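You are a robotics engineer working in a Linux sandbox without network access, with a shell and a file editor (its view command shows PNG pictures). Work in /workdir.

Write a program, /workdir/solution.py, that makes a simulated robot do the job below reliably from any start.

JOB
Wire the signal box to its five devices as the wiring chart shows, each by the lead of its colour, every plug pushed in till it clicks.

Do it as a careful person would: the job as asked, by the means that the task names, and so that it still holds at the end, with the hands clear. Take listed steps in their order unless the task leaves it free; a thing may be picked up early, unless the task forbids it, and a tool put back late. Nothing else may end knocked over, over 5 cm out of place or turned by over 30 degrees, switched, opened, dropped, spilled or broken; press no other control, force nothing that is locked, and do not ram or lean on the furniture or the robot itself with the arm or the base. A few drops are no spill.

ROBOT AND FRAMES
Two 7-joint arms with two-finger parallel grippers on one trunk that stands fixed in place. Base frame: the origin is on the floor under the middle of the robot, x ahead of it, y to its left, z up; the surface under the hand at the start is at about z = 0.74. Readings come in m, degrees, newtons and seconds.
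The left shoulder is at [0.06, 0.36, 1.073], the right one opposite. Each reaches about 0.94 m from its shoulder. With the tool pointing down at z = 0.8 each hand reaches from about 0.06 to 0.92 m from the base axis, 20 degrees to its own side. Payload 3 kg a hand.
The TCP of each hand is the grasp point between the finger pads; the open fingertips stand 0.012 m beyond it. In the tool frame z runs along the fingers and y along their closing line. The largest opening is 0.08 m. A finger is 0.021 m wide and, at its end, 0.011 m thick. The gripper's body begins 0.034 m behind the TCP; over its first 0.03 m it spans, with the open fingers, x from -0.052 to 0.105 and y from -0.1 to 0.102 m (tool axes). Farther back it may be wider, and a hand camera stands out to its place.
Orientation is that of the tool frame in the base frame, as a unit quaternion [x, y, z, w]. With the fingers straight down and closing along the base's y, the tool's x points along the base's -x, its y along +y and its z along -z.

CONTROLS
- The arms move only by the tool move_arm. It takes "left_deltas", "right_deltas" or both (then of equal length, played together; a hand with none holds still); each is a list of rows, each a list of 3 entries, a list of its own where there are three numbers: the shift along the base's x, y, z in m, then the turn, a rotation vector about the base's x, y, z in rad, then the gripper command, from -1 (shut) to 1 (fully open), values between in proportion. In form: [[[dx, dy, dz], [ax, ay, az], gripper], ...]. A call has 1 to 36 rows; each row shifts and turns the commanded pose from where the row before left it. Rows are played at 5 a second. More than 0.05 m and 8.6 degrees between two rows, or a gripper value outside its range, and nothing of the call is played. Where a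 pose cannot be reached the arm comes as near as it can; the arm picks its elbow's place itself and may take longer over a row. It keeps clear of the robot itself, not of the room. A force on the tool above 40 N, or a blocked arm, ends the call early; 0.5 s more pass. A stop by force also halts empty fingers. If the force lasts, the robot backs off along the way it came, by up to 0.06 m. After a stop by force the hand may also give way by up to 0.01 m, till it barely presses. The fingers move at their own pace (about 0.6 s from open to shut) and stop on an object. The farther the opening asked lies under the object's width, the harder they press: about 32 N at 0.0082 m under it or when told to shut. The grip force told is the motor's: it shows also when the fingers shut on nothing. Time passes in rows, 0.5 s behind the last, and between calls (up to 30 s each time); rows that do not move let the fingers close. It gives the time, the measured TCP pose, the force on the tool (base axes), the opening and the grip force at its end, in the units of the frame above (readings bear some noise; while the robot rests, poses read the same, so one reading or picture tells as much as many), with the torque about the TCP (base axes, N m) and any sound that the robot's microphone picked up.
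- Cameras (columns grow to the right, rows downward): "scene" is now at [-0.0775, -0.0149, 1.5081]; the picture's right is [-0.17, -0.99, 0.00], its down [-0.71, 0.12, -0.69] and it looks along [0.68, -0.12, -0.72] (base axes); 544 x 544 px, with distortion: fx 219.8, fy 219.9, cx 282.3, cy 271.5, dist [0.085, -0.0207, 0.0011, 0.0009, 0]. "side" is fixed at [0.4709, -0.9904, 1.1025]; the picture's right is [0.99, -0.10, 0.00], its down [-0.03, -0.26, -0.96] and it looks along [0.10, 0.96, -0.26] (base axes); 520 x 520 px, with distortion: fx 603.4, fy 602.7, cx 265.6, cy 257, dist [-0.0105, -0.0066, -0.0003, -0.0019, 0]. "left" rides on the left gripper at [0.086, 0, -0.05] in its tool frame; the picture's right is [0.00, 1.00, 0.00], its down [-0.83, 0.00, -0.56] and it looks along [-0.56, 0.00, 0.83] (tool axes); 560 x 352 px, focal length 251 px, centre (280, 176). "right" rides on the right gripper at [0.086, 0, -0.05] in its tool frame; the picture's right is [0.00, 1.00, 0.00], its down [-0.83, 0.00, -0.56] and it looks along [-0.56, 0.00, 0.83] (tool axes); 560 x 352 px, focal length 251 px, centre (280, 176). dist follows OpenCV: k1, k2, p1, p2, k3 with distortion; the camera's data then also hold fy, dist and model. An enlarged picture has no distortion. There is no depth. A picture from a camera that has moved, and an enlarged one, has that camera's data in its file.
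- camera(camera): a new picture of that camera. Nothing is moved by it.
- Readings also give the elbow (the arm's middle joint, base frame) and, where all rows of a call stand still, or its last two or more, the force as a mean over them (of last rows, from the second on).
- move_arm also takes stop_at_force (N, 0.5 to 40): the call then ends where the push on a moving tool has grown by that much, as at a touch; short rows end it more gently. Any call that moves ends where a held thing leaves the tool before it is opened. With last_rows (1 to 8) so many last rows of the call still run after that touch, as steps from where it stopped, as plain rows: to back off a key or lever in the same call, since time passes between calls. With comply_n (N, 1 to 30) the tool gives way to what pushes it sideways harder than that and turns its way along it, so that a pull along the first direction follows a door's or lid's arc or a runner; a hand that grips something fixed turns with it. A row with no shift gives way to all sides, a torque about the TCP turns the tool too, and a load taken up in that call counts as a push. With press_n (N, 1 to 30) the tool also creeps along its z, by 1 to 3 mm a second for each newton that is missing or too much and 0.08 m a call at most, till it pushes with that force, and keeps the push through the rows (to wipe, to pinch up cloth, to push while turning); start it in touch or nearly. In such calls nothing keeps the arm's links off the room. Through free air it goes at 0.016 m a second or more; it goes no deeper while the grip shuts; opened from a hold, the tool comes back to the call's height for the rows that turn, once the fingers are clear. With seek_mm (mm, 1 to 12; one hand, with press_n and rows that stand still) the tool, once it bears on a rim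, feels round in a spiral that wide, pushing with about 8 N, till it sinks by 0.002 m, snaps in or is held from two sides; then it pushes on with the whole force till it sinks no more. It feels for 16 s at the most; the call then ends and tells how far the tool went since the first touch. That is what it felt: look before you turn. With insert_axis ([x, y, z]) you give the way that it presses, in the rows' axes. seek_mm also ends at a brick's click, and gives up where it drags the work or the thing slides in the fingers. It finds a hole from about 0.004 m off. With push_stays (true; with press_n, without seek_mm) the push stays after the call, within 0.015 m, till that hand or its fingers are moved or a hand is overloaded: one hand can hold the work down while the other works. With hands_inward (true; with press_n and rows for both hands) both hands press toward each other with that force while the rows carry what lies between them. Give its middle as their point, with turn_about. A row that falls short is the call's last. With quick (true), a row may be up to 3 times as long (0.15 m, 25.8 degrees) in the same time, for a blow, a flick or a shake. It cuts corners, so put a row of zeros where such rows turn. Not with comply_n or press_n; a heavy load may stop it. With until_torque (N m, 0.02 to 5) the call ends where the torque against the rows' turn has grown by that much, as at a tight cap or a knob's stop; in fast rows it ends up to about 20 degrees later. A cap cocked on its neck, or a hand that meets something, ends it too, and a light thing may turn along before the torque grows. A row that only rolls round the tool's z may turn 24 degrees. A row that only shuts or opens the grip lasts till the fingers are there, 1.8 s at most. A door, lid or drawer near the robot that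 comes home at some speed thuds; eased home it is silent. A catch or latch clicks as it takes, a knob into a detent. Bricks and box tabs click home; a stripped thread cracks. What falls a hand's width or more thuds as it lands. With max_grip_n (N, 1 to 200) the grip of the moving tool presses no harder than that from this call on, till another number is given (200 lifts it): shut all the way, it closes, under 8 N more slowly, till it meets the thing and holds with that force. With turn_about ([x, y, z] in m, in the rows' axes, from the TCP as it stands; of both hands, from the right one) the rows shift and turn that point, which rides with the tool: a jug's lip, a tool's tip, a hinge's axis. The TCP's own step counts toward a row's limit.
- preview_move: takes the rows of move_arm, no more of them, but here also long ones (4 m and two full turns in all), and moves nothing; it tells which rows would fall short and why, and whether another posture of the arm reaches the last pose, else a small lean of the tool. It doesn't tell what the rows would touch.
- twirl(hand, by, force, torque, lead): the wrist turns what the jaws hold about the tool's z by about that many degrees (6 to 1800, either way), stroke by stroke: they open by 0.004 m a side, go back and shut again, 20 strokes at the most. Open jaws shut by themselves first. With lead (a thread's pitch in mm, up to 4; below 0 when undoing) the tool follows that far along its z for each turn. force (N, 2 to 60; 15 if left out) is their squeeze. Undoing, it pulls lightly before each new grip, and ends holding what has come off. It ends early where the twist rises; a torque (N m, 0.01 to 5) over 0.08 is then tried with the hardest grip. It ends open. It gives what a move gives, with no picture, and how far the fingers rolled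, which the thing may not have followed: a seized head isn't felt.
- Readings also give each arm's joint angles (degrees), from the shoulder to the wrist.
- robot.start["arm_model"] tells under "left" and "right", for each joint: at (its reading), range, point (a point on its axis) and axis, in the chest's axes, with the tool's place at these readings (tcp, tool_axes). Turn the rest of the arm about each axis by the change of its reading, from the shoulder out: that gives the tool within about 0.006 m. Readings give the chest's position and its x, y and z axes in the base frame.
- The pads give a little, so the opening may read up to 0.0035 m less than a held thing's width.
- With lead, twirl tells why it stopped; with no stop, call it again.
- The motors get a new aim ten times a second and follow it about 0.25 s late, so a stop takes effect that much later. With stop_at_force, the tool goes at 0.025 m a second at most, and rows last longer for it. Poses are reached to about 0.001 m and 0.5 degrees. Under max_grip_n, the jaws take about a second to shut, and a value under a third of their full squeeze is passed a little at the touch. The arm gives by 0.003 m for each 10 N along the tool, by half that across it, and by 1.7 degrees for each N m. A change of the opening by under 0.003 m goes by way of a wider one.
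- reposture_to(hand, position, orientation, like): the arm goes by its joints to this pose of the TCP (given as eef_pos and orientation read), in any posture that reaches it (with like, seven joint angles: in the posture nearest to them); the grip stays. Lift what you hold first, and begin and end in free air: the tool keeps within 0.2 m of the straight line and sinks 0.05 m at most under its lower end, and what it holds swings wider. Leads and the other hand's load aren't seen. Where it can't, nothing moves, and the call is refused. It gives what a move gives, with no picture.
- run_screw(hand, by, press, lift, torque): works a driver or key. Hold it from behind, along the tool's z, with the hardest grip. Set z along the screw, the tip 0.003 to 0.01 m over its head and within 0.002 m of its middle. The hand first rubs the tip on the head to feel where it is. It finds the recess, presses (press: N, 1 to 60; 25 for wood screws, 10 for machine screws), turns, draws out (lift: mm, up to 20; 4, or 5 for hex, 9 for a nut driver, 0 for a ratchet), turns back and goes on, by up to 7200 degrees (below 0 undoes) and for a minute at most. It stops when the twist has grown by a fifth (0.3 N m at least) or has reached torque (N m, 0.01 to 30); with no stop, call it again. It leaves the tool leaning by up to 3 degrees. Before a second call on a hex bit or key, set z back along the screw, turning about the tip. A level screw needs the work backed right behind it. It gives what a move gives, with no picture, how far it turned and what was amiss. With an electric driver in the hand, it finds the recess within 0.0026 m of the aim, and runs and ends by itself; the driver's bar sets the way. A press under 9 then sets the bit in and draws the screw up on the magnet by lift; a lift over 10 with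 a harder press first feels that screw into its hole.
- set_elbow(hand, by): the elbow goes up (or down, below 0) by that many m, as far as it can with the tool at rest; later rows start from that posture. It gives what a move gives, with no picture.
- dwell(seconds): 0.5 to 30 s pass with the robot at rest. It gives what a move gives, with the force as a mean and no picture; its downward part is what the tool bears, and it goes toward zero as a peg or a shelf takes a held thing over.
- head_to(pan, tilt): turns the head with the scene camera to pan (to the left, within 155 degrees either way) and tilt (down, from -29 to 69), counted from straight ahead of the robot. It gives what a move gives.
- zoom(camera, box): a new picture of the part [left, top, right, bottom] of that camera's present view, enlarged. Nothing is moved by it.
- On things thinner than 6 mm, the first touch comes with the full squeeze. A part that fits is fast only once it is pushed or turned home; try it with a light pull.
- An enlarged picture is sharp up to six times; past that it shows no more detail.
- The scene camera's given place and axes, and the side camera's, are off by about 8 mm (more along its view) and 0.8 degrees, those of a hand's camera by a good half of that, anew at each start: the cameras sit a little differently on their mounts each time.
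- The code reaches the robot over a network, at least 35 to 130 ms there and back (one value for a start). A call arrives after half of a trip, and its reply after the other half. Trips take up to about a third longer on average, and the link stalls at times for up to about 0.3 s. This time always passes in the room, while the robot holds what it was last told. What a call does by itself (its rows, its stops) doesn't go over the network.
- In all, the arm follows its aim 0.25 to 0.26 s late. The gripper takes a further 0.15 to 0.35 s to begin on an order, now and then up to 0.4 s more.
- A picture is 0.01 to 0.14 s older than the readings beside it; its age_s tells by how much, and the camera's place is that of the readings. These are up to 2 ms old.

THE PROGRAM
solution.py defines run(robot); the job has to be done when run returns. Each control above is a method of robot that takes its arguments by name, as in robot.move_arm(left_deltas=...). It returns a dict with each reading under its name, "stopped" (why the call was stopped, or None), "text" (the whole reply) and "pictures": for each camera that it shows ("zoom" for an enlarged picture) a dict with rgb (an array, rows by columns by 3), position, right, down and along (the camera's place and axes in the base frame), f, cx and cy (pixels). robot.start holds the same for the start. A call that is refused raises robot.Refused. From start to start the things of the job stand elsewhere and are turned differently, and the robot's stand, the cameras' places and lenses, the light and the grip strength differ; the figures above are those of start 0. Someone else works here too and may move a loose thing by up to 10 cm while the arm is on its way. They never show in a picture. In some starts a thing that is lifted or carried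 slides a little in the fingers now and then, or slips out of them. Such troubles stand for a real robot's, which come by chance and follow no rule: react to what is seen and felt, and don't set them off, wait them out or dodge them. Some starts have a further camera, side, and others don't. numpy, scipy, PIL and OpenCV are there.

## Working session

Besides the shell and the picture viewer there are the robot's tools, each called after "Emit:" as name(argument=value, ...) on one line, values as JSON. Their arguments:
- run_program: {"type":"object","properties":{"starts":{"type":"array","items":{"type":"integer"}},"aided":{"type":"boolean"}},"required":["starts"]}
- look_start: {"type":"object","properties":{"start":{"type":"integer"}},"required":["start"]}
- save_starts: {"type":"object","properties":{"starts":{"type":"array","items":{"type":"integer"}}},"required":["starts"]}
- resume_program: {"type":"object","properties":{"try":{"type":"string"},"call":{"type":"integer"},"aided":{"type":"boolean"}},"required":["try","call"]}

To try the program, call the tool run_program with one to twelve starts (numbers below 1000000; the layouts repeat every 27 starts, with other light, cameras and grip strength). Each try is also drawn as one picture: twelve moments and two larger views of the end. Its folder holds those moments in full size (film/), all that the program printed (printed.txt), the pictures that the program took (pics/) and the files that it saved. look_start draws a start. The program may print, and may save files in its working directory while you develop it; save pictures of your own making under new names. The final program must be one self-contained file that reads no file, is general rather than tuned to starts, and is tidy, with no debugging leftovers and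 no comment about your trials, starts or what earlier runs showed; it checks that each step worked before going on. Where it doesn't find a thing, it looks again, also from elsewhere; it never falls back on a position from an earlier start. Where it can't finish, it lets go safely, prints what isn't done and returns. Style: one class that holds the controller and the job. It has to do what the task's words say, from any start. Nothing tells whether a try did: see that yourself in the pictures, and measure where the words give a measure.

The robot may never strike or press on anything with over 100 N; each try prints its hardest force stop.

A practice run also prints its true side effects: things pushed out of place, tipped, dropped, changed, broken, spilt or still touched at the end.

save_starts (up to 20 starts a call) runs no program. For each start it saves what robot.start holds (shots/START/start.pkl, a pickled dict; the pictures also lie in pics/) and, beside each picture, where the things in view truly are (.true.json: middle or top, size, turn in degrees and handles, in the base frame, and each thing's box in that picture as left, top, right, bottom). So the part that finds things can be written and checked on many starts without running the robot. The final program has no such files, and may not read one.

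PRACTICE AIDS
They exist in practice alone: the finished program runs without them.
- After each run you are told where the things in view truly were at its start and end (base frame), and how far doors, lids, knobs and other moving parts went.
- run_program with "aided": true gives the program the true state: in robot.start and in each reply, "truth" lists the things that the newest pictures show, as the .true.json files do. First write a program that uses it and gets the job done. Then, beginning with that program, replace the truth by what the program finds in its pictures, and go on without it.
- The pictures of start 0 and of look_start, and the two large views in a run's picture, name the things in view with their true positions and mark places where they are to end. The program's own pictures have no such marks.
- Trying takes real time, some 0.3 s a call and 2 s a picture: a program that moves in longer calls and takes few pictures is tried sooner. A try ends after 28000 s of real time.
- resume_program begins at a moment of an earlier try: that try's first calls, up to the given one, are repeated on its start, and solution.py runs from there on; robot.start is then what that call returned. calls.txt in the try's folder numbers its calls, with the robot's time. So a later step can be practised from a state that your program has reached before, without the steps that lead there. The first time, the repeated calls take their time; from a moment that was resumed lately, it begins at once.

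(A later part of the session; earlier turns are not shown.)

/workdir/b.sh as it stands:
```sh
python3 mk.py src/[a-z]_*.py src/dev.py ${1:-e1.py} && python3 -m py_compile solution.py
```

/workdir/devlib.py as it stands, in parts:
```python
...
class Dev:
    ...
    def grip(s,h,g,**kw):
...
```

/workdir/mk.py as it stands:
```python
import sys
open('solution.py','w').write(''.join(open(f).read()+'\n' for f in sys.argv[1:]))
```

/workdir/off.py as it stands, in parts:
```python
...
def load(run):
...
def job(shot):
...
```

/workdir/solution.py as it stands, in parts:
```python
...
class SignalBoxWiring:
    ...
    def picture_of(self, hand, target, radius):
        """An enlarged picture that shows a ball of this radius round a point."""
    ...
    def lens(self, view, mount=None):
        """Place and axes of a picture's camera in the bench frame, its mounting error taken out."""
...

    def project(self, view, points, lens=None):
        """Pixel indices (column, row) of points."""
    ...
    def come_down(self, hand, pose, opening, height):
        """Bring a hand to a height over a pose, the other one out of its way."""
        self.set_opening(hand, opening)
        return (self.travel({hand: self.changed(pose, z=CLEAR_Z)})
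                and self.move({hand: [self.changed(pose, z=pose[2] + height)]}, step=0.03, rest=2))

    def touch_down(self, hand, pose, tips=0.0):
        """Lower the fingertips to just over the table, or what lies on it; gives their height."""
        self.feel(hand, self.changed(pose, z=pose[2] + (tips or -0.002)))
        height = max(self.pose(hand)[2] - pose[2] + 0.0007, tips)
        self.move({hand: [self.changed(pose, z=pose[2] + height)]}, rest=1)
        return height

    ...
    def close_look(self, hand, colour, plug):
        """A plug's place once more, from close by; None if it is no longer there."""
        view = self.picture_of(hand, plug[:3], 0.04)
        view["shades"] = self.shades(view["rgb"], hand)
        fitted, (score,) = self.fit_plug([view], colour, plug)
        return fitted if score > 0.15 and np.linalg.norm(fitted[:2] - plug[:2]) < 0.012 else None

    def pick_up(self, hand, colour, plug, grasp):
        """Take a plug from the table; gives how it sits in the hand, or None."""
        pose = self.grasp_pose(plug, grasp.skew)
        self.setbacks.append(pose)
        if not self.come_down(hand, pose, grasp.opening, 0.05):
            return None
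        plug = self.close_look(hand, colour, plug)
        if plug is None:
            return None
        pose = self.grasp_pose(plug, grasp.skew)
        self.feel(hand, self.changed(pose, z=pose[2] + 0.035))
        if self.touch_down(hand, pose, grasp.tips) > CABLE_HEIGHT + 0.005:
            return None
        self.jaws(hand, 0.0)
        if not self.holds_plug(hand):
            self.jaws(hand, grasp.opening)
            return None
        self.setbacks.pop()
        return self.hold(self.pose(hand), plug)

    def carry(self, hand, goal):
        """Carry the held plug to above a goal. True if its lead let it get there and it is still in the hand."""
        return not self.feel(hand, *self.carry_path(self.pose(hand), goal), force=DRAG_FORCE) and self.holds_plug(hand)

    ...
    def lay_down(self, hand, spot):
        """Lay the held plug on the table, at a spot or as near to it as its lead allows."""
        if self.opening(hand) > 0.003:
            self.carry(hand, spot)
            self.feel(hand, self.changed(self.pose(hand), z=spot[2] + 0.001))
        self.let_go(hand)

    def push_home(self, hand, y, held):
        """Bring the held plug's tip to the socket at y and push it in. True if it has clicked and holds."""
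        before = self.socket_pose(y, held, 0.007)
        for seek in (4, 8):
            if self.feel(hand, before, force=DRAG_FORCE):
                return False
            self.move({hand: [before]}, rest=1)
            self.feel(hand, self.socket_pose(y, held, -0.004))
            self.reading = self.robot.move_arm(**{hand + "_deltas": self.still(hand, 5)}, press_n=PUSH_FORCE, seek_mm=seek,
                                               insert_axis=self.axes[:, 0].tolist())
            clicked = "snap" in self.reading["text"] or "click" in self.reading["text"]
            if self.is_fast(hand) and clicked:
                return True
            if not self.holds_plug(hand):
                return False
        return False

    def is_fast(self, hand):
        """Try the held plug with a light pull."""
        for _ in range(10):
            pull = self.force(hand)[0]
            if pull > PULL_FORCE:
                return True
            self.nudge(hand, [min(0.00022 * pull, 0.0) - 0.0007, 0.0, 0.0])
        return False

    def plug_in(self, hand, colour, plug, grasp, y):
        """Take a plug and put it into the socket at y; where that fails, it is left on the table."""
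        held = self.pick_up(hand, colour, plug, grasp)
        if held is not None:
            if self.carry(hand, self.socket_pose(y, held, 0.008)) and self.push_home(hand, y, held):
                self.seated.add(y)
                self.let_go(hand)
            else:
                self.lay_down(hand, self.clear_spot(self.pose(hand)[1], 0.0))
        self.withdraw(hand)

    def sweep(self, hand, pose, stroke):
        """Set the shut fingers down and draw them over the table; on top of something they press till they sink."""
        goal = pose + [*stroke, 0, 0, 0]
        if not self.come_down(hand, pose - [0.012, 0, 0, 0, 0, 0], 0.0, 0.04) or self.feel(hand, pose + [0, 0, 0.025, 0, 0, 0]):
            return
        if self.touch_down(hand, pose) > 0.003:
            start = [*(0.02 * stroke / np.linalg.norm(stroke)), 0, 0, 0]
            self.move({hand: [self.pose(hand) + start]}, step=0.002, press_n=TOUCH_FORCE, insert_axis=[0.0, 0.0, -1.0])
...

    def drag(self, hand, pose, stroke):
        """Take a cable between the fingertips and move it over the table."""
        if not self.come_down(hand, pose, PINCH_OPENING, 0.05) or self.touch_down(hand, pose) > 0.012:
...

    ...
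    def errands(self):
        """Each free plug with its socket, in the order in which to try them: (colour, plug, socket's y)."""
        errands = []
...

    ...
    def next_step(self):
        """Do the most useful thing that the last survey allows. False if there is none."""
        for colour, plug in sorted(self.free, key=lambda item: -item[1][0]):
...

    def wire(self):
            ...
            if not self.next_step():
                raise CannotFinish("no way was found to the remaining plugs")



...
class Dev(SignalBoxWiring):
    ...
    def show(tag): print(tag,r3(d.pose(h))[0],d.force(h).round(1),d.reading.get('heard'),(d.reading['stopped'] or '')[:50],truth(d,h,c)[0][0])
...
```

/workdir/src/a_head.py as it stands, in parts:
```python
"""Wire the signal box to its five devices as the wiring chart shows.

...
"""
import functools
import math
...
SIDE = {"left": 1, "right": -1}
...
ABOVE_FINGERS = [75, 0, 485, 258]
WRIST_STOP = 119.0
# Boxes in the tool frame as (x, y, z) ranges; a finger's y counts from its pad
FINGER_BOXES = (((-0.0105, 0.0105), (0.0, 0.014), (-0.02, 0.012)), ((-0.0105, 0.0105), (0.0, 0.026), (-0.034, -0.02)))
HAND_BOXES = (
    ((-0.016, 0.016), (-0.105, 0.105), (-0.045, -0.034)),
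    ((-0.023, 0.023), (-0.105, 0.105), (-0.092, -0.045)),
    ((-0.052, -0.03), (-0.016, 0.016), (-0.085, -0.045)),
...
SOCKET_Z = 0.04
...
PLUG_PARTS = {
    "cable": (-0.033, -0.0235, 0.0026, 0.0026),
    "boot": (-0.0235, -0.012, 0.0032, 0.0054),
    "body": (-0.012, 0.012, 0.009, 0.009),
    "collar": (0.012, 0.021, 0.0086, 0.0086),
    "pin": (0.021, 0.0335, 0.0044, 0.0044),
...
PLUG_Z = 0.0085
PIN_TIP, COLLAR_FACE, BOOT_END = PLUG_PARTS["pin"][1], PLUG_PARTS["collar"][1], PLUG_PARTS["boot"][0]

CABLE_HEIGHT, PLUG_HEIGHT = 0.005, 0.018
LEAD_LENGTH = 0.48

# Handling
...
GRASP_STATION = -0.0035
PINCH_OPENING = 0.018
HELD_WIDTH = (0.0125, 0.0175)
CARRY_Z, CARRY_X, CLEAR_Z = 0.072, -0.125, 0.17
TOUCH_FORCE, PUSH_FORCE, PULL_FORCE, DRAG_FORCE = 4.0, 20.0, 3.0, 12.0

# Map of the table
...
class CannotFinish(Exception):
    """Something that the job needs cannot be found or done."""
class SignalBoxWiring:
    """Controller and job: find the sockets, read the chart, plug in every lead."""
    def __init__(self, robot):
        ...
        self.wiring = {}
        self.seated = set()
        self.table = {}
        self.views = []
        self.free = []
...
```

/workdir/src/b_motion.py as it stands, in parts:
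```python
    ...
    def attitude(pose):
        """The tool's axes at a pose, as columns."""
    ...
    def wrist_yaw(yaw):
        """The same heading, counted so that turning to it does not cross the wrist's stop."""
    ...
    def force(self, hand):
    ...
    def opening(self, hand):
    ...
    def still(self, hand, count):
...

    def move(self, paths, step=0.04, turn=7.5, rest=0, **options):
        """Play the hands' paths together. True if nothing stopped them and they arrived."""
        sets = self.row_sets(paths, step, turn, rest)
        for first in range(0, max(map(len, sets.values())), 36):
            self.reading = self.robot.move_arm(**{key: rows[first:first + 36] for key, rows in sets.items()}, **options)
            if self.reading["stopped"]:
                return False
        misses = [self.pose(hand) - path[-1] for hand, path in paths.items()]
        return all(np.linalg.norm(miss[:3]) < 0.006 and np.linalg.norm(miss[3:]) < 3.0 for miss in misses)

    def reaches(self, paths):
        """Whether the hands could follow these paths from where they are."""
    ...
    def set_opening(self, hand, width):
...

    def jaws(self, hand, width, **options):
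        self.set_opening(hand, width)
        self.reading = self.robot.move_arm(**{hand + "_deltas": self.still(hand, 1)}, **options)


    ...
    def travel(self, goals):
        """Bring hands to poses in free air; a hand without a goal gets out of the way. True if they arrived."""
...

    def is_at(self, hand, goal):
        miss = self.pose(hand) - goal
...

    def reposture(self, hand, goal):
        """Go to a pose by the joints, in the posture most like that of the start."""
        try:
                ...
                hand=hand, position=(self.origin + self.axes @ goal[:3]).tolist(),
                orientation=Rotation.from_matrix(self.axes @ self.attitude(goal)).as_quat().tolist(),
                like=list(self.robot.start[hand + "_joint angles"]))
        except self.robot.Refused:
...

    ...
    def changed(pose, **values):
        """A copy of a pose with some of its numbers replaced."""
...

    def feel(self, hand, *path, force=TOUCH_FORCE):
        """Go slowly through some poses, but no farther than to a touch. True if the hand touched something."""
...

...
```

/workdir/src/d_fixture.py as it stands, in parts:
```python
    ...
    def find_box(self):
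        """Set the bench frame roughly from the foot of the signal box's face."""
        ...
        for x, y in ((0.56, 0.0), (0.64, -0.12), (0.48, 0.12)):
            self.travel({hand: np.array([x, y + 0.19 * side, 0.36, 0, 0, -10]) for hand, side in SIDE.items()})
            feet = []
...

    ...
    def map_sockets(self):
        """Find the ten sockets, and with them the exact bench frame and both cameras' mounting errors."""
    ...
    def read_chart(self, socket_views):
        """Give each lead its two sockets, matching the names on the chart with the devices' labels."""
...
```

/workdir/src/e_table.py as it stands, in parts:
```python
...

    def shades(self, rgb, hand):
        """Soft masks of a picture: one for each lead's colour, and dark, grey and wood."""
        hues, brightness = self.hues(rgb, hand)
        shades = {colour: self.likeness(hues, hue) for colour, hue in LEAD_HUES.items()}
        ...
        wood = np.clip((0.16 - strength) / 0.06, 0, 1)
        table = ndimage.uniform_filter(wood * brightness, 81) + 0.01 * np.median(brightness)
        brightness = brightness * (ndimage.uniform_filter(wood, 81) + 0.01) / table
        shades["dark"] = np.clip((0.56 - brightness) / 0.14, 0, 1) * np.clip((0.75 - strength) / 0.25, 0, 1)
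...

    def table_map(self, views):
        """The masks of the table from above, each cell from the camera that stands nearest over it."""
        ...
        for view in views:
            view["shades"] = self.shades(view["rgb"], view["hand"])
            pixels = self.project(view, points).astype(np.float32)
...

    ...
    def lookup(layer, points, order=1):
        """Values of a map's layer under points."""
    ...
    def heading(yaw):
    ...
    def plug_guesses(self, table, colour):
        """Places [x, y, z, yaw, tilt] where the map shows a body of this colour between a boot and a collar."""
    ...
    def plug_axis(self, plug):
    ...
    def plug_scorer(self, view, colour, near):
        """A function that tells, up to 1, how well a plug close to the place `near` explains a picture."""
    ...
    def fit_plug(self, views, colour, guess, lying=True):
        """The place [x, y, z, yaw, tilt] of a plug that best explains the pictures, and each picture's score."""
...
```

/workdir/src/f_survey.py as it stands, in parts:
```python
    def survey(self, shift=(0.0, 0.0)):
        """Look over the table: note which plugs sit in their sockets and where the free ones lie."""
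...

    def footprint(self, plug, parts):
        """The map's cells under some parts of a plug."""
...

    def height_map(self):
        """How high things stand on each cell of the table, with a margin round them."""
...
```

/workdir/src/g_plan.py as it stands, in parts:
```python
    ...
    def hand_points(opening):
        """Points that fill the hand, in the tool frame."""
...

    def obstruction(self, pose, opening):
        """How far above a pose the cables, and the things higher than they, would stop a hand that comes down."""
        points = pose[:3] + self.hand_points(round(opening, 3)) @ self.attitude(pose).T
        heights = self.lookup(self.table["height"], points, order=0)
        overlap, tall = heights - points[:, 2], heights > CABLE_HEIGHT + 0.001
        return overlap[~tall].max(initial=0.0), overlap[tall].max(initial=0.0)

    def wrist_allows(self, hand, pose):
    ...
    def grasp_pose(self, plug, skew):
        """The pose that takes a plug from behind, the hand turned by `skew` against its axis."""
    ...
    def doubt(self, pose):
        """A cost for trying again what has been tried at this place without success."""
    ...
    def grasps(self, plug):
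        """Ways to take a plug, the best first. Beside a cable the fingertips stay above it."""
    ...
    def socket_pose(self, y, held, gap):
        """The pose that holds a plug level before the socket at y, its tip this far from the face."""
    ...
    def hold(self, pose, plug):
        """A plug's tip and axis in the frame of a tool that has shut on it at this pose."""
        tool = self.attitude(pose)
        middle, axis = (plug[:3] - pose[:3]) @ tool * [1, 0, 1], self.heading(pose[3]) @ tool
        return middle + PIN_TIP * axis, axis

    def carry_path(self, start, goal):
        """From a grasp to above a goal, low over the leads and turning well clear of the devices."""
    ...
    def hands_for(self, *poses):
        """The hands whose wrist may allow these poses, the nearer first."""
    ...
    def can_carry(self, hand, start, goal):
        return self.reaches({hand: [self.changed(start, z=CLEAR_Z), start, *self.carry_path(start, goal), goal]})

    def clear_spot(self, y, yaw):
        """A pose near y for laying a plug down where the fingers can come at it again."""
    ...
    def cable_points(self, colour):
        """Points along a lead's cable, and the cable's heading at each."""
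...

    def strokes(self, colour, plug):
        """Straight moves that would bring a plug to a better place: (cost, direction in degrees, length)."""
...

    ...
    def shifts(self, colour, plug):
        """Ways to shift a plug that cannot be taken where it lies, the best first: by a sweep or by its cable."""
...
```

View /workdir/tmp/a.png

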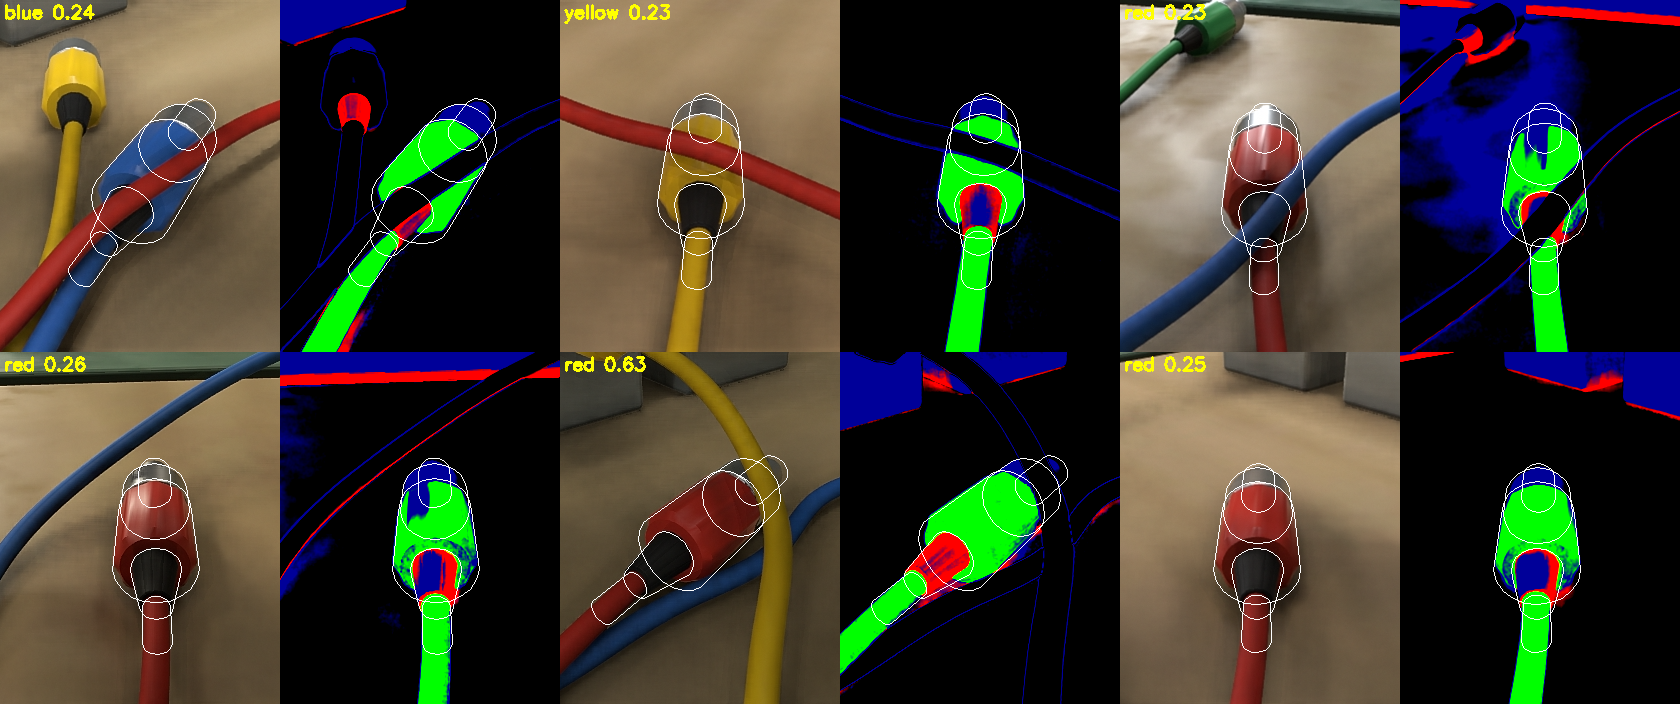

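```bash
cd /workdir && python3 - <<'E'
import re
def sub(f,a,b,n=1):
    s=open('src/'+f).read(); assert s.count(a)>=1,(f,a); 
    if n==1: assert s.count(a)==1,(f,a,s.count(a))
    open('src/'+f,'w').write(s.replace(a,b))
# head
sub('a_head.py','''WRIST_STOP = 119.0
''','''WRIST_STOP = 119.0
# Elbow in and upper arm leaning forward: from here the shoulder's joints do not wind up
POSTURE = [85.0, 25.0, -90.0, 120.0, 20.0, 75.0, 0.0]
''')
sub('a_head.py','''    ((-0.016, 0.016), (-0.105, 0.105), (-0.045, -0.034)),
    ((-0.023, 0.023), (-0.105, 0.105), (-0.092, -0.045)),''','''    ((-0.019, 0.019), (-0.105, 0.105), (-0.045, -0.034)),
    ((-0.03, 0.03), (-0.105, 0.105), (-0.092, -0.045)),''')
sub('a_head.py','''PIN_TIP, COLLAR_FACE, BOOT_END = PLUG_PARTS["pin"][1], PLUG_PARTS["collar"][1], PLUG_PARTS["boot"][0]

CABLE_HEIGHT, PLUG_HEIGHT = 0.005, 0.018
LEAD_LENGTH = 0.48
''','''PIN_TIP, COLLAR_FACE = PLUG_PARTS["pin"][1], PLUG_PARTS["collar"][1]
CABLE_HEIGHT, PLUG_HEIGHT = 0.005, 0.018
''')
sub('a_head.py','''PINCH_OPENING = 0.018
''','''PINCH_OPENING, RELEASE_OPENING = 0.018, 0.028
''')
sub('a_head.py','''TOUCH_FORCE, PUSH_FORCE, PULL_FORCE, DRAG_FORCE = 4.0, 20.0, 3.0, 12.0
''','''# A latch lets go at about 10 N, so nothing may pull that hard
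TOUCH_FORCE, PUSH_FORCE, PULL_FORCE, DRAG_FORCE = 4.0, 20.0, 3.0, 7.0
MOST_STEPS = 60
# Shifts (forward, outward) of the places from which the table is looked at
LOOKOUTS = ((0.0, 0.0), (-0.07, 0.08), (0.04, -0.08), (-0.12, -0.02))
''')
sub('a_head.py','''        self.seated = set()
''','''        self.seated = set()
        self.doubtful = set()
''')
# motion
sub('b_motion.py','''**options)


    @staticmethod
    def lookout(hand):
        """The pose from which a hand's camera sees its half of the table."""
        return np.array([-0.14, -0.05 + 0.22 * SIDE[hand], 0.31, 0, 0, -18])

''','''**options)

''')
sub('b_motion.py','''    def jaws(self, hand, width, **options):
        self.set_opening(hand, width)
        self.reading = self.robot.move_arm(**{hand + "_deltas": self.still(hand, 1)}, **options)
''','''    def play(self, hand, rows, **options):
        self.reading = self.robot.move_arm(**{hand + "_deltas": rows}, **options)

    def jaws(self, hand, width):
        self.set_opening(hand, width)
        self.play(hand, self.still(hand, 1))
''')
sub('b_motion.py','''    def is_at(self, hand, goal):''','''    def look_from(self, goals):
        """Bring both hands to poses high over the table, their arms in the working posture."""
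        self.travel(goals)
        for hand, goal in goals.items():
            swing, lean = self.reading[hand + "_joint angles"][:2]
            if lean < 5 or not 20 < swing < 130:
                self.reposture(hand, goal)

    def is_at(self, hand, goal):''')
sub('b_motion.py','''in the posture most like that of the start."""''','''in the working posture; where that is refused, the arm stays."""''')
sub('b_motion.py','''.as_quat().tolist(),
                like=list(self.robot.start[hand + "_joint angles"]))''','''.as_quat().tolist(), like=POSTURE)''')
s=open('src/b_motion.py').read()
s=s[:s.index('    def feel(')]+'''    def feel(self, hand, *path, step=0.004):
        """Go slowly through some poses, but no farther than to a touch. True if the hand touched something."""
        self.move({hand: path}, step=step, stop_at_force=TOUCH_FORCE)
        return bool(self.reading["stopped"])

    def draw(self, hand, *path):
        """Go through some poses unless something holds the hand back, which puts the seated plugs in doubt."""
        self.move({hand: path}, step=0.02, stop_at_force=DRAG_FORCE)
        if self.reading["stopped"]:
            self.doubtful |= self.seated
        return not self.reading["stopped"]

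    def nudge(self, hand, shift):
        """Shift a hand's aim a little and let the force settle."""
        self.play(hand, [[(self.axes @ shift).tolist(), [0.0, 0.0, 0.0], self.grip[hand]]] + self.still(hand, 2))

    def withdraw(self, hand):
        """Lift a hand straight up and then away from the sockets."""
        here = self.pose(hand)
        self.draw(hand, self.changed(here, z=max(here[2], 0.09)))
        self.move({hand: [self.changed(here, z=max(here[2], 0.11)),
                          self.changed(here, x=min(here[0], CARRY_X), z=max(here[2], CLEAR_Z))]})

'''
open('src/b_motion.py','w').write(s)
sub('d_fixture.py','''self.travel({hand: np.array([x, y + 0.19''','''self.look_from({hand: np.array([x, y + 0.19''')
# table
sub('e_table.py','''    def shades(self, rgb, hand):
        """Soft masks of a picture: one for each lead's colour, and dark, grey and wood."""
        hues, brightness = self.hues(rgb, hand)''','''    def shades(self, view):
        """Soft masks of a picture: one for each lead's colour, and dark, grey and wood."""
        hues, brightness = self.hues(view["rgb"], view["hand"])''')
sub('e_table.py','''        table = ndimage.uniform_filter(wood * brightness, 81) + 0.01 * np.median(brightness)
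        brightness = brightness * (ndimage.uniform_filter(wood, 81) + 0.01) / table''','''        window = int(0.237 * view["f"])
        table = ndimage.uniform_filter(wood * brightness, window) + 0.01 * np.median(brightness)
        brightness = brightness * (ndimage.uniform_filter(wood, window) + 0.01) / table''')
sub('e_table.py','''self.shades(view["rgb"], view["hand"])''','''self.shades(view)''')
open('src/e_table.py','a').write('''    def raised_plug(self, views, colour, places):
        """A plug's place with height and tilt, from two pictures in each of which it seems to lie at one of `places`."""
        eyes = [self.lens(view)[0] for view in views]
        rays = [(place[:3] - eye) / np.linalg.norm(place[:3] - eye) for place, eye in zip(places, eyes)]
        across = [np.eye(3) - np.outer(ray, ray) for ray in rays]
        middle = np.linalg.solve(sum(across), sum(plane @ eye for plane, eye in zip(across, eyes)))
        plug, _ = self.fit_plug(views, colour, np.array([*middle, places[-1][3], 0.0]), lying=False)
        return np.array([*plug[:4], np.clip(plug[4], -15, 15)])

''')
# survey
s=open('src/f_survey.py').read()
s='''    def survey(self, shift):
        """Look over the table: note which plugs sit in their sockets and where the free ones lie."""
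        self.look_from({hand: np.array([shift[0] - 0.14, side * (shift[1] + 0.22) - 0.05, 0.31, 0, 0, -18])
                        for hand, side in SIDE.items()})
        self.views = [self.picture(hand, ABOVE_FINGERS) for hand in SIDE]
        self.table = self.table_map(self.views)
        self.free = []
        for colour in self.wiring:
            sticking = {y: self.plug_in_socket(colour, y) for y in self.wiring[colour]}
            plugs = self.free_plugs(colour, [y for y, plug in sticking.items() if plug is not None])
            self.check_sockets(colour, sticking, len(plugs))
            self.free += [(colour, plug) for plug in sorted(plugs[:len(self.open_sockets(colour))], key=lambda plug: plug[1])]
        self.table["height"] = self.height_map()

    def view_of(self, point):
        """The picture of the last survey that was taken nearest to a point."""
        return min(self.views, key=lambda view: np.linalg.norm(self.lens(view)[0] - point[:3]))

    def open_sockets(self, colour):
        return sorted(y for y in self.wiring[colour] if y not in self.seated)

    def seat(self, y, out=0.0, yaw=0.0):
        """The place of a plug in the socket at y, by how far it stands out and is turned."""
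        return np.array([*([0.0, y, SOCKET_Z] - (COLLAR_FACE + out) * self.heading(yaw)), yaw, 0.0])

    def plug_in_socket(self, colour, y):
        """The place of the plug of this colour that the last survey shows in the socket at y, or None."""
        score = self.plug_scorer(self.view_of(self.seat(y)), colour, self.seat(y))
        plug = max((self.seat(y, out, yaw) for out in np.arange(-0.001, 0.0115, 0.001) for yaw in (-8, -4, 0, 4, 8)), key=score)
        return plug if score(plug) > 0.3 else None

    def free_plugs(self, colour, filled):
        """The places of a lead's plugs that lie on the table, the surest first."""
        found = []
        for likeness, guess in self.plug_guesses(self.table, colour)[:5]:
            view = self.view_of(guess)
            pixel = self.project(view, guess[:3])
            if any(np.linalg.norm(self.project(view, self.seat(y)[:3]) - pixel) < 14 for y in self.seated.union(filled)):
                continue
            plug, (score,) = self.fit_plug([view], colour, guess)
            if score > 0.22:
                found.append((likeness + score, plug))
        return [plug for _, plug in sorted(found, key=lambda item: -item[0])]

    def check_sockets(self, colour, sticking, lying):
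        """Correct the record of a lead's sockets where the plugs seen in them and the number on the table both speak against it."""
        for y, plug in sticking.items():
            expected = len(self.open_sockets(colour))
            if y in self.seated and plug is None and lying > expected:
                self.seated.remove(y)
            elif y not in self.seated and plug is not None and lying < expected:
                self.seated.add(y)
                self.doubtful.add(y)
            elif plug is None or plug[0] < -COLLAR_FACE - 0.0035:
                self.doubtful |= self.seated & {y}

'''+s[s.index('    def footprint('):]
open('src/f_survey.py','w').write(s)
# plan
sub('g_plan.py','''    def obstruction(self, pose, opening):
        """How far above a pose the cables, and the things higher than they, would stop a hand that comes down."""
        points = pose[:3] + self.hand_points(round(opening, 3)) @ self.attitude(pose).T
        heights = self.lookup(self.table["height"], points, order=0)
        overlap, tall = heights - points[:, 2], heights > CABLE_HEIGHT + 0.001
        return overlap[~tall].max(initial=0.0), overlap[tall].max(initial=0.0)
''','''    def obstruction(self, pose, opening, low=CABLE_HEIGHT):
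        """How far above a pose the low things, and the things higher than they, would stop a hand that comes down."""
        points = pose[:3] + self.hand_points(round(opening, 3)) @ self.attitude(pose).T
        heights = self.lookup(self.table["height"], points, order=0)
        overlap, tall = heights - points[:, 2], heights > low + 0.001
        return overlap[~tall].max(initial=0.0), overlap[tall].max(initial=0.0)

    def is_free(self, shift):
        """Whether a shift's stroke keeps the hand off the fixture and the seated plugs."""
        poses = [shift.pose + [*(share * shift.stroke), 0, 0, 0] for share in np.linspace(0.2, 1, 5)]
        return not any(self.obstruction(pose, shift.opening, low=PLUG_HEIGHT)[1] for pose in poses)
''')
sub('g_plan.py','''self.heading(pose[3]) @ tool
''','''self.plug_axis([*plug[:3], pose[3], plug[4]]) @ tool
''')
sub('g_plan.py','''        return self.reaches({hand: [self.changed(start, z=CLEAR_Z), start, *self.carry_path(start, goal), goal]})
''','''        return self.reaches({hand: [self.changed(start, z=CLEAR_Z), start, *self.carry_path(start, goal), goal,
                                    self.changed(goal, z=0.11)]})
''')
sub('g_plan.py','''    def strokes(self, colour, plug):''','''    def loose_end(self, colour):
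        """Where a lead's cable is seen farthest from its known plugs, as the place of a plug; None if it is not seen."""
        known = [plug for name, plug in self.free if name == colour] + [self.seat(y) for y in self.seated & set(self.wiring[colour])]
        ends = [np.array([*point, PLUG_Z, heading, 0.0]) for point, heading in self.cable_points(colour)]
        return max(ends, key=lambda end: sum(np.linalg.norm(end[:2] - plug[:2]) for plug in known or [np.zeros(2)]), default=None)

    def strokes(self, colour, plug):''')
open('src/g_plan.py','a').write('\n')
E
cat > src/h_act.py <<'E'
    # ---------------------------------------------------------------- handling

    def come_down(self, hand, pose, opening, height):
        """Bring a hand to a height over a pose, the other one out of its way."""
        self.set_opening(hand, opening)
        return (self.travel({hand: self.changed(pose, z=CLEAR_Z)})
                and self.move({hand: [self.changed(pose, z=pose[2] + height)]}, step=0.03, rest=2))

    def touch_down(self, hand, pose, tips=0.0):
        """Lower the fingertips to just over the table, or what lies on it; gives their height."""
        near = self.changed(pose, z=min(self.pose(hand)[2], pose[2] + tips + 0.005))
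        if not self.feel(hand, near):
            self.feel(hand, self.changed(pose, z=pose[2] + (tips or -0.002)), step=0.0012)
        here = self.pose(hand)
        height = max(here[2] - pose[2] + 0.0007, tips)
        self.move({hand: [self.changed(here, z=pose[2] + height)]}, rest=1)
        return height

    def holds_plug(self, hand):
        return HELD_WIDTH[0] < self.opening(hand) < HELD_WIDTH[1]

    def close_look(self, hand, colour, plug):
        """A plug's place once more, from close by; None if it is no longer there."""
        view = self.picture_of(hand, plug[:3], 0.04)
        view["shades"] = self.shades(view)
        lying, (score,) = self.fit_plug([view], colour, plug)
        if score < 0.12 or np.linalg.norm(lying[:2] - plug[:2]) > 0.02:
            return None
        raised = self.raised_plug([self.view_of(plug), view], colour, [plug, lying])
        return raised if raised[2] > PLUG_Z + 0.002 else lying

    def pick_up(self, hand, colour, plug, grasp):
        """Take a plug from the table; gives how it sits in the hand, or None."""
        pose = self.grasp_pose(plug, grasp.skew)
        self.setbacks.append(pose)
        if not self.come_down(hand, pose, grasp.opening, 0.05):
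            return None
        plug = self.close_look(hand, colour, plug)
        if plug is None:
            return None
        pose = self.grasp_pose(plug, grasp.skew)
        self.feel(hand, self.changed(pose, z=pose[2] + 0.035))
        if self.touch_down(hand, pose, grasp.tips) > plug[2] + 0.0015:
            return None
        self.jaws(hand, 0.0)
        if not self.holds_plug(hand):
            self.jaws(hand, grasp.opening)
            return None
        self.setbacks.pop()
        return self.hold(self.pose(hand), plug)

    def carry(self, hand, goal):
        """Carry the held plug to above a goal. True if its lead let it get there and it is still in the hand."""
        return self.draw(hand, *self.carry_path(self.pose(hand), goal)) and self.holds_plug(hand)

    def lay_down(self, hand, spot):
        """Lay the held plug on the table, at a spot or as near to it as its lead allows."""
        if self.opening(hand) > 0.003:
            self.carry(hand, spot)
            self.feel(hand, self.changed(self.pose(hand), z=spot[2] + 0.001))
        self.jaws(hand, RELEASE_OPENING)

    def press(self, hand, rows, **options):
        """Push the held plug along the sockets' axis. True if it clicked."""
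        self.play(hand, self.still(hand, rows), press_n=PUSH_FORCE, insert_axis=self.axes[:, 0].tolist(), **options)
        return any(sound in str(self.reading.get("heard")) for sound in ("snap", "click"))

    def is_fast(self, hand):
        """Try the held plug with a light pull."""
        home = self.pose(hand)[0]
        for _ in range(10):
            pull = self.force(hand)[0]
            if self.pose(hand)[0] < home - 0.001:
                return False
            if pull > PULL_FORCE:
                return True
            self.nudge(hand, [min(0.00022 * pull, 0.0) - 0.0007, 0.0, 0.0])
        return False

    def push_home(self, hand, y, held):
        """Bring the held plug's tip to the socket at y and push it in. True if it has clicked and holds."""
        before = self.socket_pose(y, held, 0.007)
        for seek in (4, 8):
            if not self.draw(hand, before) or not self.move({hand: [before]}, rest=1):
                return False
            self.feel(hand, self.socket_pose(y, held, -0.004))
            clicks = [self.press(hand, 5, seek_mm=seek), self.press(hand, 12, comply_n=2)]
            if any(clicks) and self.is_fast(hand):
                return True
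            self.move({hand: [self.pose(hand) - [0.026, 0, 0, 0, 0, 0]]}, step=0.002, comply_n=2)
            if not self.holds_plug(hand):
                return False
        return False

    def plug_in(self, hand, colour, plug, grasp, y):
        """Take a plug and put it into the socket at y; where that fails, it is left on the table."""
        held = self.pick_up(hand, colour, plug, grasp)
        if held is not None:
            if self.carry(hand, self.socket_pose(y, held, 0.008)) and self.push_home(hand, y, held):
                self.seated.add(y)
                self.doubtful.discard(y)
                self.jaws(hand, RELEASE_OPENING)
            else:
                self.lay_down(hand, self.clear_spot(self.pose(hand)[1], 0.0))
        self.withdraw(hand)

    def press_again(self, colour, y):
        """Take hold of a plug in its socket and push it home once more; one that is not there counts as open again."""
        plug = self.plug_in_socket(colour, y)
        pose = self.grasp_pose(self.seat(y) if plug is None else plug, 0) + [0, 0, SOCKET_Z - PLUG_Z, 0, 0, 0]
        hand = self.hands_for(pose)[0]
        if self.come_down(hand, pose - [0.01, 0, 0, 0, 0, 0], RELEASE_OPENING, 0.04):
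            self.feel(hand, pose + [0, 0, 0.025, 0, 0, 0], pose)
            if self.pose(hand)[2] < pose[2] + 0.005:
                self.jaws(hand, 0.0)
                if self.holds_plug(hand):
                    self.press(hand, 14, comply_n=2)
                    if self.is_fast(hand):
                        self.doubtful.discard(y)
                elif self.opening(hand) < HELD_WIDTH[0]:
                    self.seated.discard(y)
                self.jaws(hand, RELEASE_OPENING)
        self.withdraw(hand)

    def sweep(self, hand, pose, stroke):
        """Set the shut fingers down and draw them over the table; on top of something they press till they sink."""
        goal = pose + [*stroke, 0, 0, 0]
        if not self.come_down(hand, pose - [0.012, 0, 0, 0, 0, 0], 0.0, 0.04) or self.feel(hand, pose + [0, 0, 0.025, 0, 0, 0]):
            return
        if self.touch_down(hand, pose) > 0.003:
            start = [*(0.02 * stroke / np.linalg.norm(stroke)), 0, 0, 0]
            self.move({hand: [self.pose(hand) + start]}, step=0.002, press_n=TOUCH_FORCE, insert_axis=[0.0, 0.0, -1.0])
            self.touch_down(hand, self.changed(self.pose(hand), z=pose[2]))
        self.draw(hand, self.changed(goal, z=self.pose(hand)[2]))
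        self.move({hand: [self.pose(hand) + [*(-0.01 * stroke[:2] / np.linalg.norm(stroke)), 0.015, 0, 0, 0]]})

    def drag(self, hand, pose, stroke):
        """Take a cable between the fingertips and move it over the table."""
        if not self.come_down(hand, pose, PINCH_OPENING, 0.05) or self.touch_down(hand, pose) > 0.012:
            return
        self.jaws(hand, 0.0)
        here = self.pose(hand)
        self.draw(hand, here + [0, 0, 0.015, 0, 0, 0], here + [*stroke[:2], 0.015, 0, 0, 0])
        self.feel(hand, self.changed(self.pose(hand), z=here[2] + 0.002))
        self.jaws(hand, PINCH_OPENING)

E
cat > src/i_job.py <<'E'
    # --------------------------------------------------------------------- job

    def errands(self):
        """Each free plug with its socket, in the order in which to try them: (colour, plug, socket's y)."""
        errands = []
        for colour in self.wiring:
            plugs, sockets = [plug for name, plug in self.free if name == colour], self.open_sockets(colour)
            unseen = len(sockets) - len(plugs)
            if plugs and unseen:
                sockets = [min(sockets, key=lambda y: abs(y - plugs[0][1]))]
            for plug, y in zip(plugs, sockets):
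                order = (unseen, len(plugs), -np.mean(plugs, axis=0)[0], abs(plug[1] - y))
                errands.append((order, colour, plug, y))
        return [errand[1:] for errand in sorted(errands, key=lambda errand: errand[0])]

    def try_shift(self, colour, plug):
        """Shift a plug to a better place. True if a way was found and tried."""
        for shift in itertools.islice(filter(self.is_free, self.shifts(colour, plug)), 8):
            path = [self.changed(shift.pose, z=CLEAR_Z), shift.pose, shift.pose + [*shift.stroke, 0, 0, 0]]
            for hand in self.hands_for(shift.pose):
                if self.reaches({hand: path}):
                    self.setbacks.append(shift.pose)
                    (self.drag if shift.opening else self.sweep)(hand, shift.pose, shift.stroke)
                    self.withdraw(hand)
                    return True
        return False

    def try_plug_in(self, colour, plug, y):
        """Plug in with a hand that reaches both plug and socket. True if a way was found and tried."""
        for grasp in self.grasps(plug)[:4]:
            start = self.grasp_pose(plug, grasp.skew)
            goal = self.socket_pose(y, self.hold(start, plug), -0.016)
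            for hand in self.hands_for(start, goal):
                if self.can_carry(hand, start, goal):
                    self.plug_in(hand, colour, plug, grasp, y)
                    return True
        return False

    def try_hand_over(self, colour, plug, y):
        """Lay a plug down halfway to its socket, half turned toward it. True if a way was found and tried."""
        for grasp in self.grasps(plug)[:4]:
            start = self.grasp_pose(plug, grasp.skew)
            spot = self.clear_spot((plug[1] + y) / 2, start[3] / 2)
            for hand in self.hands_for(start, spot):
                if self.can_carry(hand, start, spot):
                    if self.pick_up(hand, colour, plug, grasp) is not None:
                        self.lay_down(hand, spot)
                    self.withdraw(hand)
                    return True
        return False

    def next_step(self):
        """Do the most useful thing that the last survey allows. False if there is none."""
        if not self.seated and len(self.setbacks) < 15:
            # Seated plugs would bar the way to those that lie close under the sockets
            for colour, plug in sorted(self.free, key=lambda item: -item[1][0]):
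                if plug[0] > -0.08 and not self.grasps(plug) and self.try_shift(colour, plug):
                    return True
        return any(self.try_plug_in(colour, plug, y) or self.try_hand_over(colour, plug, y) or self.try_shift(colour, plug)
                   for colour, plug, y in self.errands())

    def stir(self):
        """Move a lead whose plug cannot be seen or reached by its cable. False if there is none to move."""
        ends = ((colour, self.loose_end(colour)) for colour in self.wiring if self.open_sockets(colour))
        return any(end is not None and self.try_shift(colour, end) for colour, end in ends)

    def confirm(self):
        """Push home the seated plugs that are in doubt. True if none is left so."""
        for colour, sockets in self.wiring.items():
            for y in self.doubtful.intersection(sockets):
                self.press_again(colour, y)
        return not self.doubtful

    def wire(self):
        self.find_box()
        self.read_chart(self.map_sockets())
        idle = confirmations = 0
        for _ in range(MOST_STEPS):
            self.survey(LOOKOUTS[idle])
            if not any(map(self.open_sockets, self.wiring)):
                confirmations += 1
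                if self.confirm() or confirmations == 3:
                    return
            elif self.next_step():
                idle = 0
            elif idle + 1 < len(LOOKOUTS):
                idle += 1
            elif self.stir():
                idle = 0
            else:
                raise CannotFinish("no way was found to the remaining plugs")
        raise CannotFinish("too many attempts failed")

    def stand_down(self):
        """Lay down what a hand still holds and lift both hands clear."""
        for hand in SIDE:
            with contextlib.suppress(self.robot.Refused):
                if self.grip[hand] == -1.0 and self.table:
                    self.lay_down(hand, self.clear_spot(self.pose(hand)[1], 0.0))
                if self.pose(hand)[2] < CLEAR_Z - 0.01:
                    self.withdraw(hand)

    def report(self):
        """Print what is not done."""
        if not self.wiring:
            print("Not done: no lead is plugged in.")
        for colour, sockets in self.wiring.items():
            for y, place in zip(sockets, ("signal box", "device")):
                if y not in self.seated:
                    print(f"Not done: the {colour} lead is not plugged into its {place}.")
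                elif y in self.doubtful:
                    print(f"Not confirmed: the {colour} plug in its {place} may not be pushed fully home.")

    def run(self):
        try:
            self.wire()
        except (CannotFinish, self.robot.Refused) as reason:
            print(f"Stopped: {reason}")
            self.stand_down()
        self.report()
E
sed -i 's/^import functools$/import contextlib\nimport functools\nimport itertools/' src/a_head.py
cat > src/dev.py <<'E'


import pickle, time, traceback, inspect
def r3(v): return np.round(np.asarray(v,float)*([1000]*3+[1]*(len(v)-3)),1).tolist()
class Dev(SignalBoxWiring):
    def __init__(self, robot):
        super().__init__(robot)
        self.t0=time.time(); self.shots=[]; self.log=open('log.txt','w')
        class W:
            def __getattr__(w,k): return getattr(robot,k)
            def move_arm(w,**k):
                r=robot.move_arm(**k); t=r['stopped'] or ''
                f=max(np.linalg.norm(r[h+'_wrist_force']) for h in SIDE)
                who=[x.function for x in inspect.stack(0)[1:9] if x.function not in('move','f','play')][:3]
                quiet='it sank' in t or (who[0]=='feel' and who[1] in('touch_down','push_home') and 'limit' not in t)
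                if t and not quiet: print('%6.1f'%r['clock'],'   STOP',who,round(f,1),t.split(': ',1)[-1][:70],file=self.log,flush=True)
                if r.get('heard') and not(who[0]=='press' and r['heard']=='snap'): print('%6.1f'%r['clock'],'   HEARD',who,r['heard'],file=self.log,flush=True)
                return r
        self.robot=W()
    def L(self,*a):
        print('%6.1f'%self.reading['clock'],*a,file=self.log,flush=True)
    def state(self):
        return dict(origin=self.origin,axes=self.axes,mount=self.mount,wood=dict(self.wood),ports=self.ports,devices=self.devices,wiring=self.wiring,seated=set(self.seated),doubtful=set(self.doubtful),setbacks=list(self.setbacks))
    def picture(self,hand,box=None):
        v=super().picture(hand,box)
        st=inspect.stack(0)[1:7]
        who=[f.function for f in st]
        loc={}
        for f in st:
            for k in ('colour','plug','held','y'):
                if k in f.frame.f_locals and k not in loc: loc[k]=f.frame.f_locals[k]
        self.shots.append(dict({k:x for k,x in v.items() if k!='rgb'},state=self.state(),who=who,loc=loc,pose=self.pose(hand),clock=self.reading['clock'],opening=self.opening(hand),truth=self.reading.get('truth')))
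        pickle.dump(self.shots,open('shots.pkl','wb'))
        return v
    def move(self,paths,*a,**k):
        ok=super().move(paths,*a,**k)
        if not ok and not ('stop_at_force' in k and self.reading['stopped']): self.L('     move not ok',inspect.stack(0)[1].function,{h:r3(self.pose(h)-p[-1]) for h,p in paths.items()},(self.reading['stopped'] or '')[:110],[J(self,h) for h in paths])
        return ok
def J(s,h): return np.round(s.reading[h+'_joint angles']).astype(int).tolist()
def traced(name,show):
    def f(self,*a,**k):
        r=getattr(SignalBoxWiring,name)(self,*a,**k)
        self.L(name,show(self,r,*a,**k)); return r
    setattr(Dev,name,f)
traced('survey',lambda s,r,*a:'#%d seated %d doubt %d '%(len(s.shots)-2,len(s.seated),len(s.doubtful))+('' if len(s.seated)+len(s.free)==10 else 'MISSING ')+' '.join('%s(%d,%d,%d)'%(c[0],p[0]*1000,p[1]*1000,s.wrist_yaw(p[3])) for c,p in s.free))
traced('reposture',lambda s,r,h,g:(h,r3(g),J(s,h)))
traced('sweep',lambda s,r,h,p,l:(h,r3(p),r3(l)))
traced('drag',lambda s,r,h,p,l:(h,r3(p),r3(l)))
traced('touch_down',lambda s,r,h,p,t=0:(bool(r<t+0.003),'dz %.1f'%(1000*r),t))
traced('close_look',lambda s,r,h,c,p:(h,c,r3(p),r is not None and r3(r-p)))
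traced('pick_up',lambda s,r,h,c,p,g:(np.round(g,3).tolist(),r is not None and r3(r[0]),round(s.opening(h),4)))
traced('carry',lambda s,r,h,g:(r,round(s.opening(h),4),s.force(h).round(1).tolist()))
traced('is_fast',lambda s,r,h:(r,r3(s.pose(h)),s.force(h).round(1).tolist()))
traced('press',lambda s,r,h,n,**k:(r,list(k)[0],r3(s.pose(h))[:3],s.force(h).round().tolist()))
traced('push_home',lambda s,r,h,y,held:(r,round(y,4),r3(s.pose(h)-s.socket_pose(y,held,-0.0125)),round(s.opening(h),4),J(s,h)[:3]))
traced('lay_down',lambda s,r,h,p:(h,r3(p)))
traced('press_again',lambda s,r,c,y:(c,round(y,3),y in s.seated,y in s.doubtful))
traced('stir',lambda s,r:r)
def _reaches(self,paths):
    r=SignalBoxWiring.reaches(self,paths)
    if not r: self.L('  no reach',{h:(r3(p[1]),r3(p[-1])) for h,p in paths.items()})
    return r
Dev.reaches=_reaches
E
cat > e1.py <<'E'
def run(robot):
    d=Dev(robot)
    try: d.run()
    except Exception: traceback.print_exc()
    print('seated',len(d.seated),'clock',d.reading['clock'],'real',round(time.time()-d.t0),'face',d.origin.round(4))
E
cat > e2.py <<'E'
def run(robot):
    d=Dev(robot)
    old=d.confirm
    def confirm():
        d.doubtful|=d.seated; d.confirm=old; return old()
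    d.confirm=confirm
    try: d.run()
    except Exception: traceback.print_exc()
    print('seated',len(d.seated),'clock',d.reading['clock'],'real',round(time.time()-d.t0),'face',d.origin.round(4))
E
cat > lg.sh <<'E'
# compact log view
sed -e 's/np.float64//g; s/; the commanded.*//; s/\.0\([],]\)/\1/g; s/, /,/g' runs/$1/log.txt | grep -v "is_fast (True\|carry (True\|touch_down (True" | cut -c1-${2:-170}
E
cat > an.sh <<'E'
for r in "$@"; do echo "== $r: $(grep -c survey runs/$r/log.txt) surveys, $(grep -c 'sweep (\|drag (' runs/$r/log.txt) shifts, $(grep -c reposture runs/$r/log.txt) repostures"; sh lg.sh $r 400 | awk '/survey/{s=$3} /STOP|HEARD|MISSING|not ok|no reach|lay_down|Error|press_again|stir|push_home \(False|pick_up.*False|close_look.*False|is_fast \(False|carry \(False/{print s,$0}' | sed -e 's/  */ /g' | cut -c1-165; done
E
cp solution.py tmp/prev.py; sh b.sh e2.py && cat > t11.py <<'E'
from off import *
import sys,time
def one(run):
    S=load(run); out=[]
    for i,s in enumerate(S):
        if 'survey' not in s['who'] or s['hand']!='left': continue
        j=job(s); before=set(j.seated); it=iter(S[i:i+2])
        j.look_from=lambda g:None; j.picture=lambda h,b:next(it)
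        t=time.time(); j.survey((0,0))
        out.append('%d:%d+%d%s%s'%(i,len(j.seated),len(j.free),' CH%s'%np.round(list(j.seated^before),2) if j.seated!=before else '',' D%s'%np.round(list(j.doubtful),2) if j.doubtful else ''))
    return run+' '+' '.join(out)+' t %.1f'%(time.time()-t)
if __name__=='__main__':
    from multiprocessing import Pool
    for o in Pool(2).imap(one,sys.argv[1:]): print(o)
E
time python3 t11.py 010_start13 010_start14 010_start20 010_start23 010_start25 010_start26
```

```text
010_start13 14:0+10 16:0+10 18:0+10 20:0+10 24:1+9 28:2+8 32:3+7 36:4+6 40:5+5 44:6+4 48:7+3 52:8+2 56:9+1 60:10+0 t 3.3
010_start14 14:0+10 16:0+10 18:0+10 20:0+10 22:0+10 24:0+10 26:0+10 28:0+10 32:1+9 35:1+9 37:1+9 41:2+8 45:3+7 CH[-0.17] D[-0.17] 47:2+8 51:3+7 55:4+6 59:5+5 63:6+4 67:7+3 71:8+2 75:9+1 79:10+0 t 3.5
010_start20 14:0+10 16:0+10 20:1+9 CH[0.26] D[0.26] 22:0+10 24:0+10 26:0+10 30:1+9 32:1+9 34:1+9 38:2+8 42:3+7 45:3+7 47:3+7 51:4+6 54:4+6 56:4+6 60:5+5 62:5+5 66:6+4 70:7+3 74:8+2 78:9+1 82:10+0 t 2.7
010_start23 14:0+10 16:0+10 18:0+10 20:0+10 24:1+9 27:1+9 29:1+9 32:1+9 36:2+8 40:3+7 CH[-0.26] D[-0.26] 42:2+8 46:3+7 50:4+6 54:5+5 58:6+4 62:7+3 66:8+2 70:9+1 74:10+0 t 2.6
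010_start25 14:0+10 16:0+10 18:0+10 22:1+9 24:1+9 28:2+8 32:3+7 36:4+6 39:4+6 41:4+6 44:4+6 48:5+5 52:6+4 56:7+3 60:8+2 64:9+1 68:10+0 t 3.0
010_start26 14:0+10 16:0+10 18:0+10 20:0+10 22:0+10 26:1+9 28:1+9 30:1+9 32:1+9 34:1+9 37:1+8 41:2+8 CH[-0.17] D[-0.17] 45:3+7 CH[-0.17] D[-0.17] 47:3+7 CH[-0.17] D[-0.17] 49:2+8 53:3+6 57:4+5 59:4+6 61:4+6 63:4+6 65:4+6 69:5+5 72:5+5 76:6+4 80:7+3 84:8+2 88:8+2 92:9+1 96:10+0 t 3.0
real	4m14.992s
user	7m21.778s
sys	0m6.699s
```

```bash
cd /workdir && python3 - <<'E'
s=open('src/i_job.py').read()
s=s.replace('''            if not any(map(self.open_sockets, self.wiring)):
                confirmations += 1
                if self.confirm() or confirmations == 3:
''','''            if self.all_seated():
                confirmations += 1
                if self.confirm() or (confirmations >= 3 and self.all_seated()):
''').replace('''    def confirm(self):''','''    def all_seated(self):
        return not any(map(self.open_sockets, self.wiring))

    def confirm(self):''')
open('src/i_job.py','w').write(s)
E
sh b.sh e2.py && rm -rf bak/src_017 && cp -r src bak/src_017
```

```text
(no output)
```

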